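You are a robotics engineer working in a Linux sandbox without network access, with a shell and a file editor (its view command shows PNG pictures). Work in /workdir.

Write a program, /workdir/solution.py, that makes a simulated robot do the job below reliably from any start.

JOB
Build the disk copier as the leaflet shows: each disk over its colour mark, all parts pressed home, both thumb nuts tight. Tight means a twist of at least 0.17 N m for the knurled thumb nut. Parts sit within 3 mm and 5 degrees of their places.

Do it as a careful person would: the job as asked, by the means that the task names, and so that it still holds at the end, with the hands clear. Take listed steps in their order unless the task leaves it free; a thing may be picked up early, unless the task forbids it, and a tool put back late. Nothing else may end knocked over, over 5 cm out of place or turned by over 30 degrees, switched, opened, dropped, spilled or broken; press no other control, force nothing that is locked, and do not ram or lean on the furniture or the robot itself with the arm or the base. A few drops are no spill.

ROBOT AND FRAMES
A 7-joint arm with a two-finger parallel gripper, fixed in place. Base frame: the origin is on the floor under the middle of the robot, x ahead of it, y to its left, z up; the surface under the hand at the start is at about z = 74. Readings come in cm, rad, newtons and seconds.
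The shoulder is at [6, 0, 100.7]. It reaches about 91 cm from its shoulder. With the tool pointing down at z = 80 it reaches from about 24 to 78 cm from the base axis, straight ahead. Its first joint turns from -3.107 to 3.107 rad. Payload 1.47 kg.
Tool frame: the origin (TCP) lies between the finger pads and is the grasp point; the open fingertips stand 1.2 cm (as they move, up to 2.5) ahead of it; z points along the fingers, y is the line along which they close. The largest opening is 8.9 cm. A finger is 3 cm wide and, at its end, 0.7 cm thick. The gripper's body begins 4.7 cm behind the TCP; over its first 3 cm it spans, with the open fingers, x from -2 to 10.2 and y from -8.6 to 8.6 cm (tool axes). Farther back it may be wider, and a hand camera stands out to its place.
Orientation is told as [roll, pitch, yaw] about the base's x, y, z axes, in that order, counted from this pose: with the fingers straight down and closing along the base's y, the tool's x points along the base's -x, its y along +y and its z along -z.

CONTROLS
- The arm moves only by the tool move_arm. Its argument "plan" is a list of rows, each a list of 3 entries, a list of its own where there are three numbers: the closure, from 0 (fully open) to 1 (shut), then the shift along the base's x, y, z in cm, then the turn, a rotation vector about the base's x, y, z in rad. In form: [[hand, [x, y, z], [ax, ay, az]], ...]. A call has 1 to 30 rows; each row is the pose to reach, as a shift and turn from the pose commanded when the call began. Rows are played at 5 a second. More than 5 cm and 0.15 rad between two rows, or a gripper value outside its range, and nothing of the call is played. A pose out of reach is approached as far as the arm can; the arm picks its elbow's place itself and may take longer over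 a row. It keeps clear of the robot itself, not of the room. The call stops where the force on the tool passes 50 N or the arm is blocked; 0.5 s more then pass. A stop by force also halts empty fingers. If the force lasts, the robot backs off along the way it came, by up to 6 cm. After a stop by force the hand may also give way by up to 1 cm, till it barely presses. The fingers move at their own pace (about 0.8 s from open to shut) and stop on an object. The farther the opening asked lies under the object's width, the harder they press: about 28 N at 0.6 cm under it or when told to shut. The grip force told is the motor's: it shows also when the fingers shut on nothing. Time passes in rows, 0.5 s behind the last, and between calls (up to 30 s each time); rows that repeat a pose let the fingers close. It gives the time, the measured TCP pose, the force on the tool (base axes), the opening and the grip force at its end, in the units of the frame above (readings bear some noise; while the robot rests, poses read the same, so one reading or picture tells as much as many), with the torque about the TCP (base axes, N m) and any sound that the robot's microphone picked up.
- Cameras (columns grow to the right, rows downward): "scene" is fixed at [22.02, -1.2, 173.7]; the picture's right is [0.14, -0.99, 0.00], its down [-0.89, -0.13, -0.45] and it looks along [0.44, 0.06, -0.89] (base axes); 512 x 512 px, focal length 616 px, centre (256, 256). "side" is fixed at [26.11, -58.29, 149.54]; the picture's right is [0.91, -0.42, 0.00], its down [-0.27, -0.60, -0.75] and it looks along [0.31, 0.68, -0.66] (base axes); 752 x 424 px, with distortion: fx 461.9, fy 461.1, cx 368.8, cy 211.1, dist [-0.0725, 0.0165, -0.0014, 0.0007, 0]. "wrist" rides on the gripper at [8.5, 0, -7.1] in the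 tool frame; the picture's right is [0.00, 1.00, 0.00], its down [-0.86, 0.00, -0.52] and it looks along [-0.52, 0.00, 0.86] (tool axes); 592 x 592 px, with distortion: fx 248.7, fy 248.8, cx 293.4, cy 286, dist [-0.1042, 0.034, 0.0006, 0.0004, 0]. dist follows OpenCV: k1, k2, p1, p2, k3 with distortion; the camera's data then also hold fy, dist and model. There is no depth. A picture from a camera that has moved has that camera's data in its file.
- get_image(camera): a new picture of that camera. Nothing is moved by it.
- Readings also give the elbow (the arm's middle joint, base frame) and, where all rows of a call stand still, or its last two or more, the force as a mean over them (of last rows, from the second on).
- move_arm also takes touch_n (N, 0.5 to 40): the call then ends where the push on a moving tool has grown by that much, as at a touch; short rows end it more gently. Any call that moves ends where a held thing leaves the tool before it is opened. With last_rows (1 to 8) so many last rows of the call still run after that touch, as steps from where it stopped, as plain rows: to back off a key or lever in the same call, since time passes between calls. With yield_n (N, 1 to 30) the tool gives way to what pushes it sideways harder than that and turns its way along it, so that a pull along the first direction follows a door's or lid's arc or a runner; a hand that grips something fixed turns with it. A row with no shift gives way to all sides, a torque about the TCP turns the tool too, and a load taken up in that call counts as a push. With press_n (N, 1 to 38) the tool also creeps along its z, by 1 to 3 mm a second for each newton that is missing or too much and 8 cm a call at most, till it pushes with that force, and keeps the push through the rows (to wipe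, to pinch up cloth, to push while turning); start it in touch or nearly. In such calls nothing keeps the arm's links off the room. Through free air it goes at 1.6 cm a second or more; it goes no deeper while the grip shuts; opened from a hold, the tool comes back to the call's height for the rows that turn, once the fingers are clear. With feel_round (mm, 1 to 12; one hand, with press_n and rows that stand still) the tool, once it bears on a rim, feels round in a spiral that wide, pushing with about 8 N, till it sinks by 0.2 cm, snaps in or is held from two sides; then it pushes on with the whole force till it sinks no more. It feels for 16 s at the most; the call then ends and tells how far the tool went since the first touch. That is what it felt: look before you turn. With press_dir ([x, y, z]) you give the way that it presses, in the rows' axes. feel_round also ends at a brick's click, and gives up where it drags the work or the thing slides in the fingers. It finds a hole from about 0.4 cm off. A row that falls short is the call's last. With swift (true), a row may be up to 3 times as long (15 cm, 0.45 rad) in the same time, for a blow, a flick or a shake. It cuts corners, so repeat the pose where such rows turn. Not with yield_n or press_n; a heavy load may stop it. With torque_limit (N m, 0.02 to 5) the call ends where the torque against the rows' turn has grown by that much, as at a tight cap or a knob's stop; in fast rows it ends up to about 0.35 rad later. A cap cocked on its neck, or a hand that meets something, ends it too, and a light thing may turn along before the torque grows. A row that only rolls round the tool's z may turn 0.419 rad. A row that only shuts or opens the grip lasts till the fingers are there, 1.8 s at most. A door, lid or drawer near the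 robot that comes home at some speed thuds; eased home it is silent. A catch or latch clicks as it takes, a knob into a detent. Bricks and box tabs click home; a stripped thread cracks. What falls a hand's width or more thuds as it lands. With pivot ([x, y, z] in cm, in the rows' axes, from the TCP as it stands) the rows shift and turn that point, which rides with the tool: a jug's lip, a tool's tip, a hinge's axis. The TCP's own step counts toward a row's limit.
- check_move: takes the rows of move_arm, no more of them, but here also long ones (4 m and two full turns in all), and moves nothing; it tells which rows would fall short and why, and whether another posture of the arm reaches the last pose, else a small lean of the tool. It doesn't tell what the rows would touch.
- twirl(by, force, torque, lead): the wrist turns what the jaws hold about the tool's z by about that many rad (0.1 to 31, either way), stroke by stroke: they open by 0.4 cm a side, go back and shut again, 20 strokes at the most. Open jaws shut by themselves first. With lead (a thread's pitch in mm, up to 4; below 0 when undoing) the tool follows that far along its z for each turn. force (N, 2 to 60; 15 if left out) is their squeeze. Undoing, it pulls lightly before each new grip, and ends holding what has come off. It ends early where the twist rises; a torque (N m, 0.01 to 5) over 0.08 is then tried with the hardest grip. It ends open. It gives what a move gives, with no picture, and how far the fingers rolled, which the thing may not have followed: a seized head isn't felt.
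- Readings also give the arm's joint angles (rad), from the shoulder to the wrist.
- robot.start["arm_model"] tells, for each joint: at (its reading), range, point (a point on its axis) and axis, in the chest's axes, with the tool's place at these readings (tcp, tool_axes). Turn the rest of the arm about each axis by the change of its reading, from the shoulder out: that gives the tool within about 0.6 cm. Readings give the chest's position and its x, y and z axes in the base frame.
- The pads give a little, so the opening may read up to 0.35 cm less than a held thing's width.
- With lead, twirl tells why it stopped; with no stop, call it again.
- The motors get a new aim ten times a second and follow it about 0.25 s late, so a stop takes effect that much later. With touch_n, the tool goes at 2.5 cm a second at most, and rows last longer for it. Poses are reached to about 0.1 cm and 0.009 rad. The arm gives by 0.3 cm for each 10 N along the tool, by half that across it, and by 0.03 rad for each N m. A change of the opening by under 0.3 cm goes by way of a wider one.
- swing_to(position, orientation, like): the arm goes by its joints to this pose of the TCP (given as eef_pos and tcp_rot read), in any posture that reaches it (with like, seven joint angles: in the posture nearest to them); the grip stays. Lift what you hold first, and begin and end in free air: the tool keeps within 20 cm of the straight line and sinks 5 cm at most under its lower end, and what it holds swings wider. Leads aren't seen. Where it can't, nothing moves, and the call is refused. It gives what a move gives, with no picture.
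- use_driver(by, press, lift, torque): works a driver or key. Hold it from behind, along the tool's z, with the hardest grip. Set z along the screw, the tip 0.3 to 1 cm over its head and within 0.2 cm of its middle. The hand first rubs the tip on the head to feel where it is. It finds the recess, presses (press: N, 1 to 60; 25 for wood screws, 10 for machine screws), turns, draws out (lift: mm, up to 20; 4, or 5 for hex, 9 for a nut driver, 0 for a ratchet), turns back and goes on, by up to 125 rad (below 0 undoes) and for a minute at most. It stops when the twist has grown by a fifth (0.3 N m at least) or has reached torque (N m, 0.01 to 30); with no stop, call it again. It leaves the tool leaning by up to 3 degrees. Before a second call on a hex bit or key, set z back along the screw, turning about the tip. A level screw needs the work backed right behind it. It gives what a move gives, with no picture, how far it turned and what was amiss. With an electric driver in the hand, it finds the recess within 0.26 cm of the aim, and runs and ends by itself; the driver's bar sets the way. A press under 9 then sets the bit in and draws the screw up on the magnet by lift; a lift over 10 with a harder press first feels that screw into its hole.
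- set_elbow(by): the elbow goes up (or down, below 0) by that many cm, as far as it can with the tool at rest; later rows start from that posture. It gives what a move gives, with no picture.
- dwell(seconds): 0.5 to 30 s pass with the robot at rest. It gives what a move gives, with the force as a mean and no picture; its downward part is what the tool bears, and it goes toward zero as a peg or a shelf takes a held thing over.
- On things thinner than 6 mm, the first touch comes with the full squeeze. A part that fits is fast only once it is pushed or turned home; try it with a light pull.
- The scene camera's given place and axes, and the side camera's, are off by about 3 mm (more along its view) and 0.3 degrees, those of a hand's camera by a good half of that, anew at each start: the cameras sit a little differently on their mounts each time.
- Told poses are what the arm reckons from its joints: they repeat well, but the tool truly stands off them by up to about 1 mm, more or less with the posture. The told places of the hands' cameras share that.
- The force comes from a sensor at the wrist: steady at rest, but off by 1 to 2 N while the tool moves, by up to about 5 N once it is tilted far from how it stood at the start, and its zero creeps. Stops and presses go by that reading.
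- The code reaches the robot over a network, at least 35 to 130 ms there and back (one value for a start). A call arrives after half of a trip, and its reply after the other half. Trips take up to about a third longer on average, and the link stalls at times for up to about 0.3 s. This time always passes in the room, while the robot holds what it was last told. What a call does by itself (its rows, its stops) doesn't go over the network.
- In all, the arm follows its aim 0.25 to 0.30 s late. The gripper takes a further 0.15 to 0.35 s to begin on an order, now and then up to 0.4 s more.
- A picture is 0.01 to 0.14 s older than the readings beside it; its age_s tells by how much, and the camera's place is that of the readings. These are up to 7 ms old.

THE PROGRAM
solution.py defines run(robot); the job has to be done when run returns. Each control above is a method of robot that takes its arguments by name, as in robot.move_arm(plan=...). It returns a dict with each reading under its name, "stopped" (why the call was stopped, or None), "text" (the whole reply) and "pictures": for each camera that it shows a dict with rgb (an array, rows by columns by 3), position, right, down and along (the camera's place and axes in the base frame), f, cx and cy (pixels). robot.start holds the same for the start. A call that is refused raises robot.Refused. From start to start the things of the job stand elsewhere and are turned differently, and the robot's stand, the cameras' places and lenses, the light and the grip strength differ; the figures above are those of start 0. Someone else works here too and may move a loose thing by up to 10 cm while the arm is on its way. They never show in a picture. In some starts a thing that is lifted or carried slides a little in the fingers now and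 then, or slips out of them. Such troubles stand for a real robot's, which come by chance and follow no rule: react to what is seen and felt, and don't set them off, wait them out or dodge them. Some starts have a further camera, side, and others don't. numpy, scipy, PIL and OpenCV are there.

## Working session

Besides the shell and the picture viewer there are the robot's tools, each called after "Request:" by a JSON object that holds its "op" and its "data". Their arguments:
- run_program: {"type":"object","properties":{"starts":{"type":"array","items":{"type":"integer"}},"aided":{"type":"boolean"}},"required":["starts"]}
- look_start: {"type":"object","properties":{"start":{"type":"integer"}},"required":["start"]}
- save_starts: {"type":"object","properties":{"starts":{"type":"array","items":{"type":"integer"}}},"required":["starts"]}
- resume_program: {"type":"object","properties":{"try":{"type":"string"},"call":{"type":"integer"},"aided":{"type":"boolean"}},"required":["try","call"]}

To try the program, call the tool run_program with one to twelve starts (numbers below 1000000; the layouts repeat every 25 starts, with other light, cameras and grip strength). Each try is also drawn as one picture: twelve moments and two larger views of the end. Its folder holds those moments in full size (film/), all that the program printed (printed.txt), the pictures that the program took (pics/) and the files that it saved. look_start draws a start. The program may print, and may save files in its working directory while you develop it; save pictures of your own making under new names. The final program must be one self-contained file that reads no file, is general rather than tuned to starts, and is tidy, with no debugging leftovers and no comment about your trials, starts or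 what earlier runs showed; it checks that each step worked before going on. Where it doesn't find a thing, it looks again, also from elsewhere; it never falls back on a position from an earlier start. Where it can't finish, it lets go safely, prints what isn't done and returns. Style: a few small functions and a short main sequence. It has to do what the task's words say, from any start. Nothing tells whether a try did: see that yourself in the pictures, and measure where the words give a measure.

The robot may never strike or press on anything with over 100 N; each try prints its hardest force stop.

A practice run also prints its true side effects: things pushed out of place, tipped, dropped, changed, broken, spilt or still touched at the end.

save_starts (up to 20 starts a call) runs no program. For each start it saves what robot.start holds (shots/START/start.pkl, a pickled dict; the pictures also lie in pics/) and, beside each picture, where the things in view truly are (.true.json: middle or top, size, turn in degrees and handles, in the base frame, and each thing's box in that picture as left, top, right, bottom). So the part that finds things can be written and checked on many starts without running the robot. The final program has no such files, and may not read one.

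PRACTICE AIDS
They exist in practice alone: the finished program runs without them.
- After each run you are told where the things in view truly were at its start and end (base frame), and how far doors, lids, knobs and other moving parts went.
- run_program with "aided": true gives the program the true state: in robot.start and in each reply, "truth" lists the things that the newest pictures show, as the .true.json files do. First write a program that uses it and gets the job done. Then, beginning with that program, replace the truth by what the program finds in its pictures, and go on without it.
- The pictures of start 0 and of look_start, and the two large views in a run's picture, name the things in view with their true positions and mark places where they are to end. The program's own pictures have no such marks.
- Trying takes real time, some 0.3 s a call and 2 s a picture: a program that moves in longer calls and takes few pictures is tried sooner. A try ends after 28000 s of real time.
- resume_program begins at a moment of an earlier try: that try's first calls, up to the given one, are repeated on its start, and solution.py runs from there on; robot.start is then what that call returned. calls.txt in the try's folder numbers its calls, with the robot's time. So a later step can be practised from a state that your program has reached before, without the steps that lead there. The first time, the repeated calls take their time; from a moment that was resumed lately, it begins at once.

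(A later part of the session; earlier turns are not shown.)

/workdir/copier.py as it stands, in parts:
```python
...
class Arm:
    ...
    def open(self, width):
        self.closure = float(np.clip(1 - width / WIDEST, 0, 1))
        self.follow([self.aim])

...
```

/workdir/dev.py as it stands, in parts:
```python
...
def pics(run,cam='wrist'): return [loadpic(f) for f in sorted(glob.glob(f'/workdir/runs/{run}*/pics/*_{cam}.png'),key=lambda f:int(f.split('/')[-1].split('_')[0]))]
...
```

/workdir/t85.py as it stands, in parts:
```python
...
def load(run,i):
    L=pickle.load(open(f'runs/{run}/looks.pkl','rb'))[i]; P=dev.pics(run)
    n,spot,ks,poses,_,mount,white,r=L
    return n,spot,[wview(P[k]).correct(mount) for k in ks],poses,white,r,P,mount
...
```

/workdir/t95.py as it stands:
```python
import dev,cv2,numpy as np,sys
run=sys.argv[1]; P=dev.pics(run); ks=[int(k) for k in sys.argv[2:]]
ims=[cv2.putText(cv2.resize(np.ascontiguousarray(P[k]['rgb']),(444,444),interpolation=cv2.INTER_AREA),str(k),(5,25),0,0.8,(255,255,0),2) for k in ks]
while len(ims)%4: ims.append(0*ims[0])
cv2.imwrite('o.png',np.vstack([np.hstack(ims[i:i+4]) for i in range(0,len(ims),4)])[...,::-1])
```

Request:
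{"op": "run_program", "data": {"starts": [1101,1103,1104,1111,1112,1116,1118,1119]}}

```text
start 1101: the program ran to its end; ended at 1621 s after 669 calls; force stops 0; side effects: none; picture: runs/036_start1101/film.png
truly, at the start (base frame, cm): disk copier base middle [44.3, -4.9, 81.9], turned -46.0 degrees; ribbed guide wall middle [62.7, 17.5, 78.8], turned -89.0 degrees; ribbed guide wall middle [57.2, 17.4, 78.8], turned -89.0 degrees; square case fan middle [39.9, -29.3, 77.0], turned 88.0 degrees; white dust filter middle [51.5, 17.3, 78.3], turned 1.0 degrees; top bar middle [63.0, -6.5, 75.5], turned -82.0 degrees; copier memory module middle [69.3, -30.0, 76.3], turned -90.0 degrees; copier memory module middle [69.3, -34.0, 76.3], turned -90.0 degrees; gold heat sink middle [69.6, -16.8, 75.2], turned -60.0 degrees; black power module middle [52.1, -32.6, 76.7], turned -123.0 degrees; purple boot stick middle [52.8, -24.6, 77.2], turned -90.0 degrees; red disk caddy middle [71.5, 16.4, 80.1], turned -89.0 degrees; orange disk caddy middle [71.4, 23.6, 80.1], turned -89.0 degrees; yellow disk caddy middle [71.6, 11.6, 80.1], turned -89.0 degrees; green disk caddy middle [71.5, 18.8, 80.1], turned -89.0 degrees; blue disk caddy middle [71.5, 14.0, 80.1], turned -89.0 degrees
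truly, at the end (base frame, cm): disk copier base middle [44.3, -4.9, 81.9], turned -46.0 degrees; ribbed guide wall middle [46.3, -1.9, 79.4], turned -46.0 degrees; ribbed guide wall middle [41.3, -6.8, 79.4], turned 134.0 degrees; square case fan middle [39.2, 0.4, 79.5], turned 134.0 degrees; white dust filter middle [37.5, 2.1, 80.4], turned -46.0 degrees; top bar middle [44.4, -4.9, 89.0], turned -46.0 degrees; copier memory module middle [48.2, -8.9, 78.2], turned -46.0 degrees; copier memory module middle [49.6, -10.3, 78.2], turned -46.0 degrees; gold heat sink middle [53.2, -10.0, 77.7], turned -136.0 degrees; black power module middle [49.2, -13.9, 77.6], turned -46.0 degrees; purple boot stick middle [34.0, 0.8, 78.9], turned -46.0 degrees; red disk caddy middle [40.9, -1.3, 82.9], turned -46.0 degrees; orange disk caddy middle [42.0, -2.5, 82.9], turned -46.0 degrees; yellow disk caddy middle [43.2, -3.8, 82.9], turned -46.0 degrees; green disk caddy middle [44.4, -5.0, 82.9], turned -46.0 degrees; blue disk caddy middle [45.6, -6.2, 82.9], turned -46.0 degrees
The copier is built, and both nuts are tight.

start 1103: the program ran to its end; ended at 1980 s after 799 calls; force stops 0; side effects: bp leaflet was pushed out of place; picture: runs/036_start1103/film.png
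truly, at the start (base frame, cm): disk copier base middle [46.6, -2.4, 81.9], turned -2.0 degrees; ribbed guide wall middle [62.7, 21.2, 78.8], turned -89.0 degrees; ribbed guide wall middle [57.2, 21.2, 78.8], turned -89.0 degrees; square case fan middle [63.0, -45.2, 77.0], turned -64.0 degrees; white dust filter middle [51.5, 21.1, 78.3], turned 1.0 degrees; top bar middle [71.2, -1.4, 75.5], turned -94.0 degrees; copier memory module middle [69.3, -25.0, 76.3], turned -91.0 degrees; copier memory module middle [69.3, -29.0, 76.3], turned -91.0 degrees; gold heat sink middle [77.6, -26.1, 75.0], turned 21.0 degrees; black power module middle [60.4, -14.9, 75.5], turned 26.0 degrees; purple boot stick middle [52.9, -19.3, 77.2], turned -91.0 degrees; red disk caddy middle [71.5, 20.1, 80.1], turned -89.0 degrees; orange disk caddy middle [71.4, 27.3, 80.1], turned -89.0 degrees; yellow disk caddy middle [71.5, 15.3, 80.1], turned -89.0 degrees; green disk caddy middle [71.4, 22.5, 80.1], turned -89.0 degrees; blue disk caddy middle [71.5, 17.7, 80.1], turned -89.0 degrees
truly, at the end (base frame, cm): disk copier base middle [46.6, -2.4, 81.9], turned -2.0 degrees; ribbed guide wall middle [46.0, 1.1, 79.4], turned -2.0 degrees; ribbed guide wall middle [45.8, -5.9, 79.4], turned 178.0 degrees; square case fan middle [39.2, -2.1, 79.5], turned 178.0 degrees; white dust filter middle [36.9, -2.0, 80.4], turned 178.0 degrees; top bar middle [71.1, -1.3, 75.5], turned -93.0 degrees; copier memory module middle [52.2, -2.6, 78.2], turned -2.0 degrees; copier memory module middle [54.1, -2.6, 78.2], turned -2.0 degrees; gold heat sink middle [56.5, 0.1, 77.7], turned -2.0 degrees; black power module middle [56.3, -5.5, 77.6], turned 178.0 degrees; purple boot stick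 middle [35.2, -5.4, 78.9], turned -2.0 degrees; red disk caddy middle [41.6, -2.2, 82.9], turned -2.0 degrees; orange disk caddy middle [61.8, -25.0, 81.5], turned -45.0 degrees; yellow disk caddy middle [64.0, 0.3, 83.0], turned 117.0 degrees; green disk caddy middle [66.5, -6.1, 82.9], turned 118.0 degrees; blue disk caddy middle [65.1, -1.9, 83.1], turned 117.0 degrees
Trouble with the orange disk: it slipped out of the fingers.
Trouble with the orange disk: the orange disk was not found.
Trouble with the orange disk: the orange disk is not where it was.
Trouble with the orange disk: the rack is not where it was.
Trouble with the orange disk: the rack is not where it was.
Trouble with the orange disk: the rack is not where it was.
Stopped, since the orange disk could not be fitted. Not done: orange disk, yellow disk, green disk, blue disk, white disk, top bar, left nut, right nut.

start 1104: the program ran to its end; ended at 1507 s after 602 calls; force stops 0; side effects: none; picture: runs/036_start1104/film.png
truly, at the start (base frame, cm): disk copier base middle [58.4, -5.9, 81.9], turned -87.0 degrees; ribbed guide wall middle [63.2, 17.1, 78.8], turned -87.0 degrees; ribbed guide wall middle [57.7, 16.8, 78.8], turned -87.0 degrees; square case fan middle [45.7, -26.1, 77.0], turned -37.0 degrees; white dust filter middle [52.0, 16.4, 78.3], turned 3.0 degrees; top bar middle [69.8, -6.0, 75.5], turned -90.0 degrees; copier memory module middle [69.3, -30.0, 76.3], turned -90.0 degrees; copier memory module middle [69.3, -34.0, 76.3], turned -90.0 degrees; gold heat sink middle [48.0, -9.2, 75.0], turned -178.0 degrees; black power module middle [52.6, -39.8, 74.9], turned 82.0 degrees; purple boot stick middle [52.8, -24.6, 77.2], turned -90.0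 degrees; red disk caddy middle [72.0, 16.4, 80.1], turned -87.0 degrees; orange disk caddy middle [71.6, 23.6, 80.1], turned -87.0 degrees; yellow disk caddy middle [72.3, 11.6, 80.1], turned -87.0 degrees; green disk caddy middle [71.9, 18.8, 80.1], turned -87.0 degrees; blue disk caddy middle [72.2, 14.0, 80.1], turned -87.0 degrees
truly, at the end (base frame, cm): disk copier base middle [58.4, -5.9, 81.9], turned -87.0 degrees; ribbed guide wall middle [61.9, -5.0, 79.4], turned -87.0 degrees; ribbed guide wall middle [54.9, -5.3, 79.4], turned 93.0 degrees; square case fan middle [58.0, 1.5, 79.5], turned -87.0 degrees; white dust filter middle [57.9, 3.8, 80.4], turned -87.0 degrees; top bar middle [58.4, -5.9, 89.0], turned -87.0 degrees; copier memory module middle [58.7, -11.5, 78.2], turned -87.0 degrees; copier memory module middle [58.8, -13.4, 78.2], turned -87.0 degrees; gold heat sink middle [61.7, -15.6, 77.7], turned -86.0 degrees; black power module middle [56.1, -15.8, 77.6], turned 93.0 degrees; purple boot stick middle [54.4, 5.2, 78.9], turned 93.0 degrees; red disk caddy middle [58.1, -0.9, 82.9], turned -87.0 degrees; orange disk caddy middle [58.2, -2.6, 82.9], turned -87.0 degrees; yellow disk caddy middle [58.3, -4.3, 82.9], turned -87.0 degrees; green disk caddy middle [58.4, -6.0, 82.9], turned -87.0 degrees; blue disk caddy middle [58.5, -7.7, 82.9], turned -87.0 degrees
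The copier is built, and both nuts are tight.

start 1111: the program ran to its end; ended at 1712 s after 671 calls; force stops 0; side effects: none; picture: runs/036_start1111/film.png
truly, at the start (base frame, cm): disk copier base middle [44.9, 6.2, 81.9], turned 177.0 degrees; ribbed guide wall middle [59.6, 22.6, 78.8], turned -89.0 degrees; ribbed guide wall middle [54.1, 22.6, 78.8], turned -89.0 degrees; square case fan middle [43.5, -10.9, 77.0], turned 24.0 degrees; white dust filter middle [48.4, 22.5, 78.3], turned 1.0 degrees; top bar middle [65.2, -0.8, 75.5], turned -101.0 degrees; copier memory module middle [68.0, -26.2, 76.3], turned -90.0 degrees; copier memory module middle [68.0, -30.2, 76.3], turned -90.0 degrees; gold heat sink middle [60.1, -32.1, 76.8], turned -61.0 degrees; black power module middle [75.7, -34.2, 75.6], turned 25.0 degrees; purple boot stick middle [51.6, -20.7, 77.2], turned -90.0 degrees; red disk caddy middle [68.4, 21.6, 80.1], turned -89.0 degrees; orange disk caddy middle [68.3, 28.8, 80.1], turned -89.0 degrees; yellow disk caddy middle [68.5, 16.8, 80.1], turned -89.0 degrees; green disk caddy middle [68.3, 24.0, 80.1], turned -89.0 degrees; blue disk caddy middle [68.4, 19.2, 80.1], turned -89.0 degrees
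truly, at the end (base frame, cm): disk copier base middle [44.9, 6.2, 81.9], turned 177.0 degrees; ribbed guide wall middle [45.5, 2.7, 79.4], turned 177.0 degrees; ribbed guide wall middle [45.8, 9.7, 79.4], turned -3.0 degrees; square case fan middle [52.3, 5.8, 79.5], turned 177.0 degrees; white dust filter middle [54.7, 5.7, 80.4], turned 177.0 degrees; top bar middle [44.9, 6.1, 89.0], turned 177.0 degrees; copier memory module middle [39.3, 6.5, 78.2], turned 178.0 degrees; copier memory module middle [37.4, 6.5, 78.2], turned 177.0 degrees; gold heat sink middle [35.0, 3.9, 77.7], turned -3.0 degrees; black power module middle [35.3, 9.4, 77.6], turned 177.0 degrees; purple boot stick middle [56.4, 9.1, 78.9], turned -3.0 degrees; red disk caddy middle [49.9, 6.0, 82.9], turned 177.0 degrees; orange disk caddy middle [48.2, 6.0, 82.9], turned 177.0 degrees; yellow disk caddy middle [46.5, 6.1, 82.9], turned 177.0 degrees; green disk caddy middle [44.8, 6.2, 82.9], turned 177.0 degrees; blue disk caddy middle [43.1, 6.3, 82.9], turned 177.0 degrees
The copier is built, and both nuts are tight.

start 1112: the program ran to its end; ended at 1645 s after 650 calls; force stops 0; side effects: none; picture: runs/036_start1112/film.png
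truly, at the start (base frame, cm): disk copier base middle [42.8, 3.7, 81.9], turned -100.0 degrees; ribbed guide wall middle [60.5, 27.9, 78.8], turned -90.0 degrees; ribbed guide wall middle [55.0, 27.9, 78.8], turned -90.0 degrees; square case fan middle [70.5, -31.8, 77.0], turned -94.0 degrees; white dust filter middle [49.3, 28.0, 78.3], turned 0.0 degrees; top bar middle [67.5, 4.0, 75.5], turned -80.0 degrees; copier memory module middle [68.3, -19.5, 76.3], turned -89.0 degrees; copier memory module middle [68.3, -23.5, 76.3], turned -89.0 degrees; gold heat sink middle [63.2, -33.2, 75.0], turned -93.0 degrees; black power module middle [56.3, 0.9, 74.9], turned 54.0 degrees; purple boot stick middle [51.6, -14.4, 77.2], turned -89.0 degrees; red disk caddy middle [69.2, 26.6, 80.1], turned -90.0 degrees; orange disk caddy middle [69.3, 33.8, 80.1], turned -90.0 degrees; yellow disk caddy middle [69.2, 21.8, 80.1], turned -90.0 degrees; green disk caddy middle [69.3, 29.0, 80.1], turned -90.0 degrees; blue disk caddy middle [69.2, 24.2, 80.1], turned -90.0 degrees
truly, at the end (base frame, cm): disk copier base middle [42.8, 3.7, 81.9], turned -100.0 degrees; ribbed guide wall middle [46.4, 3.8, 79.4], turned -100.0 degrees; ribbed guide wall middle [39.5, 5.1, 79.4], turned 80.0 degrees; square case fan middle [44.1, 11.0, 79.5], turned 80.0 degrees; white dust filter middle [44.5, 13.3, 80.4], turned 80.0 degrees; top bar middle [42.8, 3.8, 89.0], turned 80.0 degrees; copier memory module middle [41.8, -1.8, 78.2], turned -100.0 degrees; copier memory module middle [41.4, -3.7, 78.2], turned -100.0 degrees; gold heat sink middle [43.8, -6.4, 77.7], turned 170.0 degrees; black power module middle [38.3, -5.4, 77.6], turned 79.0 degrees; purple boot stick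 middle [41.5, 15.4, 78.9], turned 80.0 degrees; red disk caddy middle [43.7, 8.6, 82.9], turned -100.0 degrees; orange disk caddy middle [43.4, 6.9, 82.9], turned -100.0 degrees; yellow disk caddy middle [43.1, 5.3, 82.9], turned -100.0 degrees; green disk caddy middle [42.8, 3.6, 82.9], turned -100.0 degrees; blue disk caddy middle [42.4, 1.9, 82.9], turned -100.0 degrees
Trouble with the right nut: the base is not where it was.
The copier is built, and both nuts are tight.

start 1116: the program ran to its end; ended at 1567 s after 630 calls; force stops 0; side effects: none; picture: runs/036_start1116/film.png
truly, at the start (base frame, cm): disk copier base middle [50.8, 8.6, 81.9], turned -9.0 degrees; ribbed guide wall middle [54.8, 29.1, 78.8], turned -77.0 degrees; ribbed guide wall middle [49.4, 27.9, 78.8], turned -77.0 degrees; square case fan middle [79.7, -26.8, 77.0], turned -147.0 degrees; white dust filter middle [43.8, 26.6, 78.3], turned 13.0 degrees; top bar middle [75.0, 9.5, 75.5], turned -91.0 degrees; copier memory module middle [74.1, -14.6, 76.3], turned -91.0 degrees; copier memory module middle [74.0, -18.6, 76.3], turned -91.0 degrees; gold heat sink middle [83.5, -15.2, 75.0], turned 140.0 degrees; black power module middle [75.8, 5.8, 76.7], turned -158.0 degrees; purple boot stick middle [57.7, -8.8, 77.2], turned -91.0 degrees; red disk caddy middle [63.6, 29.8, 80.1], turned -77.0 degrees; orange disk caddy middle [62.1, 36.8, 80.1], turned -77.0 degrees; yellow disk caddy middle [64.7, 25.1, 80.1], turned -77.0 degrees; green disk caddy middle [63.1, 32.1, 80.1], turned -77.0 degrees; blue disk caddy middle [64.1, 27.5, 80.1], turned -77.0 degrees
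truly, at the end (base frame, cm): disk copier base middle [50.8, 8.6, 81.9], turned -9.0 degrees; ribbed guide wall middle [50.5, 12.2, 79.4], turned -9.0 degrees; ribbed guide wall middle [49.4, 5.3, 79.4], turned 171.0 degrees; square case fan middle [43.5, 9.8, 79.5], turned -9.0 degrees; white dust filter middle [41.1, 10.2, 80.4], turned -9.0 degrees; top bar middle [50.7, 8.6, 89.0], turned -9.0 degrees; copier memory module middle [56.3, 7.8, 78.2], turned -9.0 degrees; copier memory module middle [58.2, 7.5, 78.2], turned -9.0 degrees; gold heat sink middle [60.9, 9.9, 77.7], turned 81.0 degrees; black power module middle [60.0, 4.3, 77.6], turned -9.0 degrees; purple boot stick middle [39.1, 7.1, 78.9], turned 171.0 degrees; red disk caddy middle [45.8, 9.4, 82.9], turned -9.0 degrees; orange disk caddy middle [47.5, 9.2, 82.9], turned -9.0 degrees; yellow disk caddy middle [49.2, 8.9, 82.9], turned -9.0 degrees; green disk caddy middle [50.9, 8.6, 82.9], turned -9.0 degrees; blue disk caddy middle [52.5, 8.4, 82.9], turned -9.0 degrees
Trouble with the right nut: the right nut is not where it was.
The copier is built, and both nuts are tight.

start 1118: the program ran to its end; ended at 1606 s after 627 calls; force stops 0; side effects: none; picture: runs/036_start1118/film.png
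truly, at the start (base frame, cm): disk copier base middle [38.6, -5.1, 81.9], turned -7.0 degrees; ribbed guide wall middle [62.5, 22.6, 78.8], turned -90.0 degrees; ribbed guide wall middle [57.0, 22.6, 78.8], turned -90.0 degrees; square case fan middle [59.2, 2.2, 77.0], turned -93.0 degrees; white dust filter middle [51.3, 22.6, 78.3], turned 0.0 degrees; top bar middle [69.0, -0.3, 75.5], turned -88.0 degrees; copier memory module middle [69.1, -24.8, 76.3], turned -88.0 degrees; copier memory module middle [69.2, -28.8, 76.3], turned -88.0 degrees; gold heat sink middle [61.4, 8.8, 75.0], turned -70.0 degrees; black power module middle [68.2, -12.6, 76.7], turned 164.0 degrees; purple boot stick middle [52.4, -19.9, 77.2], turned -88.0 degrees; red disk caddy middle [71.3, 21.4, 80.1], turned -90.0 degrees; orange disk caddy middle [71.3, 28.6, 80.1], turned -90.0 degrees; yellow disk caddy middle [71.3, 16.6, 80.1], turned -90.0 degrees; green disk caddy middle [71.3, 23.8, 80.1], turned -90.0 degrees; blue disk caddy middle [71.3, 19.0, 80.1], turned -90.0 degrees
truly, at the end (base frame, cm): disk copier base middle [38.6, -5.1, 81.9], turned -7.0 degrees; ribbed guide wall middle [38.2, -1.5, 79.4], turned -7.0 degrees; ribbed guide wall middle [37.4, -8.5, 79.4], turned 173.0 degrees; square case fan middle [31.3, -4.2, 79.5], turned 173.0 degrees; white dust filter middle [28.9, -3.9, 80.4], turned -7.0 degrees; top bar middle [38.6, -5.1, 89.0], turned 173.0 degrees; copier memory module middle [44.2, -5.7, 78.2], turned -7.0 degrees; copier memory module middle [46.0, -6.0, 78.2], turned -7.0 degrees; gold heat sink middle [48.7, -3.5, 77.7], turned 174.0 degrees; black power module middle [48.0, -9.0, 77.6], turned -7.0 degrees; purple boot stick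 middle [27.0, -7.1, 78.9], turned -7.0 degrees; red disk caddy middle [33.6, -4.5, 82.9], turned -7.0 degrees; orange disk caddy middle [35.3, -4.7, 82.9], turned -7.0 degrees; yellow disk caddy middle [37.0, -4.9, 82.9], turned -7.0 degrees; green disk caddy middle [38.7, -5.1, 82.9], turned -7.0 degrees; blue disk caddy middle [40.4, -5.3, 82.9], turned -7.0 degrees
The copier is built, and both nuts are tight.

start 1119: the program ran to its end; ended at 1912 s after 738 calls; force stops 0; side effects: none; picture: runs/036_start1119/film.png
truly, at the start (base frame, cm): disk copier base middle [47.7, 2.4, 81.9], turned 23.0 degrees; ribbed guide wall middle [64.7, 21.7, 78.8], turned -92.0 degrees; ribbed guide wall middle [59.2, 21.8, 78.8], turned -92.0 degrees; square case fan middle [61.1, -11.8, 77.0], turned -101.0 degrees; white dust filter middle [53.5, 22.0, 78.3], turned -2.0 degrees; top bar middle [73.2, -1.7, 75.5], turned -91.0 degrees; copier memory module middle [73.5, -26.7, 76.3], turned -95.0 degrees; copier memory module middle [73.2, -30.6, 76.3], turned -95.0 degrees; gold heat sink middle [47.4, -16.6, 75.0], turned -46.0 degrees; black power module middle [63.5, -24.9, 76.7], turned 79.0 degrees; purple boot stick middle [57.5, -19.8, 77.2], turned -95.0 degrees; red disk caddy middle [73.4, 20.2, 80.1], turned -92.0 degrees; orange disk caddy middle [73.6, 27.4, 80.1], turned -92.0 degrees; yellow disk caddy middle [73.3, 15.4, 80.1], turned -92.0 degrees; green disk caddy middle [73.5, 22.6, 80.1], turned -92.0 degrees; blue disk caddy middle [73.3, 17.8, 80.1], turned -92.0 degrees
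truly, at the end (base frame, cm): disk copier base middle [47.7, 2.4, 81.9], turned 23.0 degrees; ribbed guide wall middle [45.6, 5.4, 79.4], turned 23.0 degrees; ribbed guide wall middle [48.5, -1.1, 79.4], turned -157.0 degrees; square case fan middle [41.0, -0.5, 79.5], turned 23.0 degrees; white dust filter middle [38.8, -1.4, 80.4], turned -157.0 degrees; top bar middle [47.8, 2.4, 89.0], turned -156.0 degrees; copier memory module middle [52.9, 4.7, 78.2], turned 24.0 degrees; copier memory module middle [54.6, 5.4, 78.2], turned 23.0 degrees; gold heat sink middle [55.6, 8.9, 77.7], turned -157.0 degrees; black power module middle [57.8, 3.8, 77.7], turned -160.0 degrees; purple boot stick middle [38.7, -5.2, 78.9], turned 23.0 degrees; red disk caddy middle [43.2, 0.5, 82.9], turned 23.0 degrees; orange disk caddy middle [44.7, 1.1, 82.9], turned 23.0 degrees; yellow disk caddy middle [46.3, 1.8, 82.9], turned 23.0 degrees; green disk caddy middle [47.8, 2.5, 82.9], turned 23.0 degrees; blue disk caddy middle [49.4, 3.2, 82.9], turned 23.0 degrees
Trouble with the left nut: it slipped out of the fingers.
The copier is built, and both nuts are tight.
```

```bash
cd /workdir; ls runs/036_start1101/film; cat > t108.py <<'E'
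import dev,cv2,numpy as np,sys
ims=[]
for run in ['035_start1014','035_start1024']+[f'036_start{n}' for n in (1101,1104,1111,1112,1116,1118,1119)]:
    P=dev.pics(run); ims.append(cv2.putText(np.ascontiguousarray(P[-1]['rgb'][:480]),run,(5,25),0,0.8,(255,255,0),2))
cv2.imwrite('o.png',np.vstack([np.hstack(ims[i:i+3]) for i in range(0,9,3)])[...,::-1])
P=dev.pics('036_start1103'); print(len(P))
E
python t108.py; python - <<'E'
import glob,json,numpy as np
fs=sorted(glob.glob('/workdir/runs/036_start1103/pics/*_wrist.json'))
print([(i,np.round(json.load(open(f))['position'],0).astype(int).tolist()) for i,f in enumerate(fs) if i>84])
E
```

```text
00_0s.png
01_50s.png
02_86s.png
03_154s.png
04_280s.png
05_375s.png
06_520s.png
07_648s.png
08_889s.png
09_1237s.png
10_1376s.png
11_1621s.png
191
[(85, [55, 1, 94]), (86, [54, 1, 96]), (87, [72, 12, 101]), (88, [72, 12, 97]), (89, [50, -3, 108]), (90, [50, -2, 102]), (91, [72, 17, 98]), (92, [72, 17, 94]), (93, [49, 1, 109]), (94, [60, 12, 104]), (95, [57, -25, 104]), (96, [66, -16, 99]), (97, [34, -38, 104]), (98, [41, -3, 104]), (99, [65, 17, 105]), (100, [76, 25, 107]), (101, [72, 33, 107]), (102, [59, 31, 105]), (103, [80, 24, 107]), (104, [75, 34, 107]), (105, [60, 32, 104]), (106, [59, 32, 98]), (107, [68, 45, 101]), (108, [61, 53, 101]), (109, [47, 47, 98]), (110, [61, 30, 103]), (111, [71, 43, 105]), (112, [64, 52, 105]), (113, [49, 46, 103]), (114, [57, 31, 102]), (115, [65, 44, 105]), (116, [58, 52, 105]), (117, [44, 46, 102]), (118, [63, 27, 98]), (119, [66, 46, 106]), (120, [65, 47, 106]), (121, [46, 48, 98]), (122, [60, 29, 103]), (123, [70, 41, 106]), (124, [63, 50, 106]), (125, [49, 44, 103]), (126, [49, 1, 109]), (127, [59, 13, 104]), (128, [57, -25, 104]), (129, [66, -16, 99]), (130, [34, -38, 104]), (131, [41,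 -3, 104]), (132, [66, 17, 105]), (133, [76, 25, 107]), (134, [72, 33, 107]), (135, [59, 32, 105]), (136, [67, 14, 104]), (137, [79, 25, 107]), (138, [75, 34, 107]), (139, [60, 32, 104]), (140, [59, 32, 100]), (141, [68, 45, 102]), (142, [61, 53, 102]), (143, [47, 47, 100]), (144, [61, 30, 103]), (145, [70, 43, 106]), (146, [64, 51, 106]), (147, [49, 45, 103]), (148, [63, 26, 99]), (149, [66, 45, 106]), (150, [65, 46, 106]), (151, [46, 47, 99]), (152, [56, 31, 101]), (153, [65, 45, 104]), (154, [58, 52, 104]), (155, [43, 46, 101]), (156, [73, 7, 100]), (157, [76, 25, 108]), (158, [76, 27, 108]), (159, [58, 34, 100]), (160, [55, -40, 90]), (161, [66, -47, 90]), (162, [73, -36, 90]), (163, [62, -29, 90]), (164, [61, -17, 92]), (165, [74, -20, 92]), (166, [76, -7, 92]), (167, [66, -3, 92]), (168, [63, 27, 98]), (169, [63, 27, 96]), (170, [51, -36, 91]), (171, [51, -35, 94]), (172, [53, -21, 101]), (173, [42, -2, 108]), (174, [59, 13, 104]), (175, [57, -25, 104]), (176, [66, -16, 99]), (177, [34, -37, 104]), (178, [41, -3, 104]), (179, [37, -13, 104]), (180, [61, 8, 104]), (181, [57, -29, 104]), (182, [67, -21, 99]), (183, [33, -41, 104]), (184, [42, -7, 104]), (185, [36, -7, 104]), (186, [56, 16, 104]), (187, [57, -21, 104]), (188, [66, -12, 99]), (189, [35, -36, 104]), (190, [39, -1, 104])]
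```

View /workdir/runs/036_start1103/film.png

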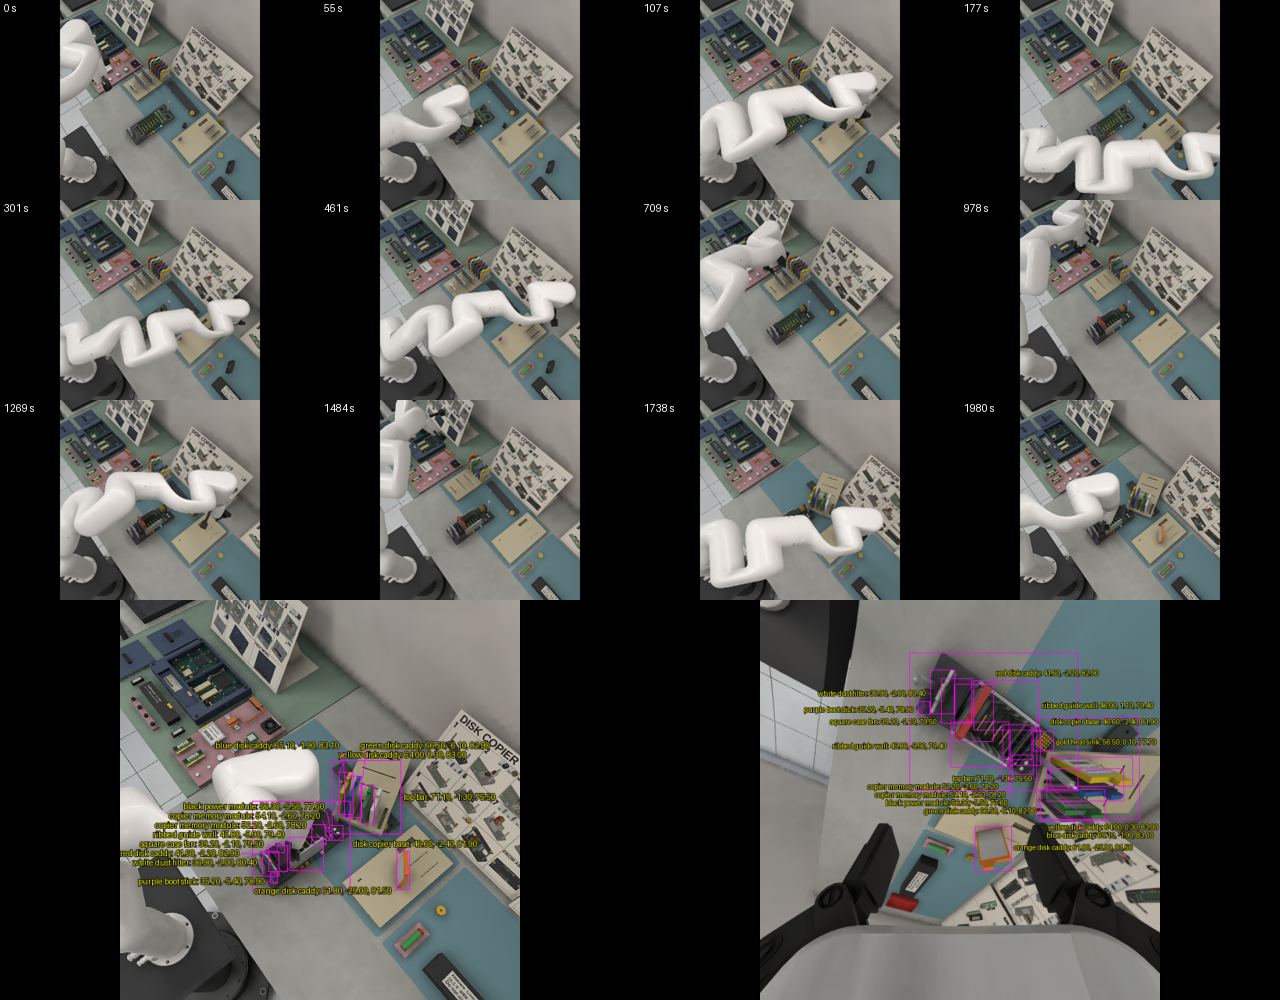

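View /workdir/o.png

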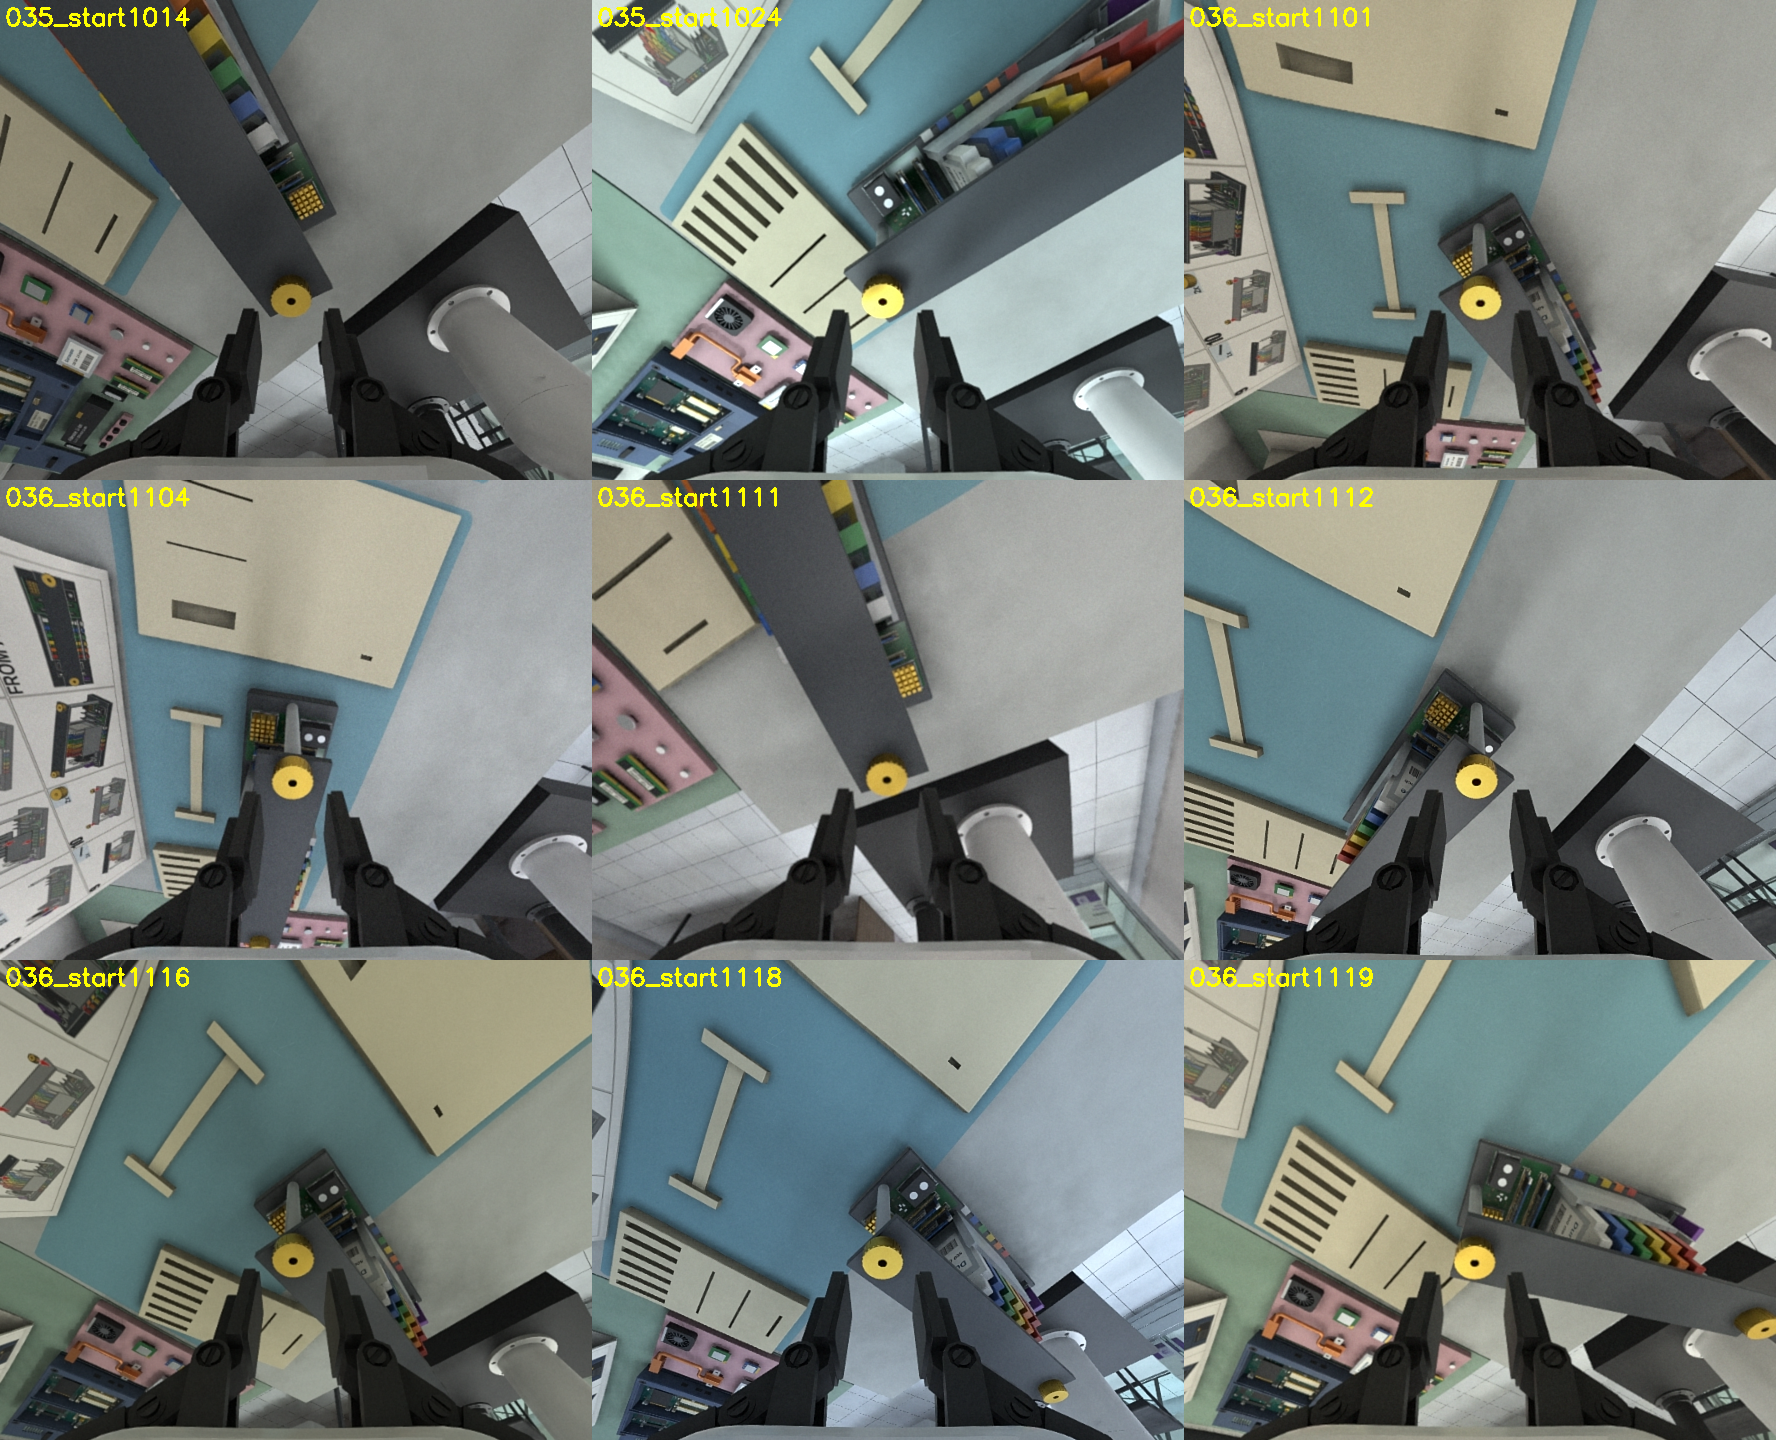

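```bash
cd /workdir; python t95.py 036_start1103 92 93 100 101 102 156 158 159 168 169 170 172; cp o.png o1.png; python - <<'E'
import cv2,glob,numpy as np
ims=[]
for run in ['035_start1014','035_start1024']+[f'036_start{n}' for n in (1101,1104,1111,1112,1116,1118,1119)]:
    f=cv2.imread(f'runs/{run}/film.png'); h=f.shape[0]
    ims.append(cv2.putText(cv2.resize(cv2.imread(sorted(glob.glob(f'runs/{run}/film/*.png'))[-1]),(600,600)),run,(5,25),0,0.8,(0,255,255),2))
cv2.imwrite('o.png',np.vstack([np.hstack(ims[i:i+3]) for i in range(0,9,3)]))
E
```

```text
(no output)
```

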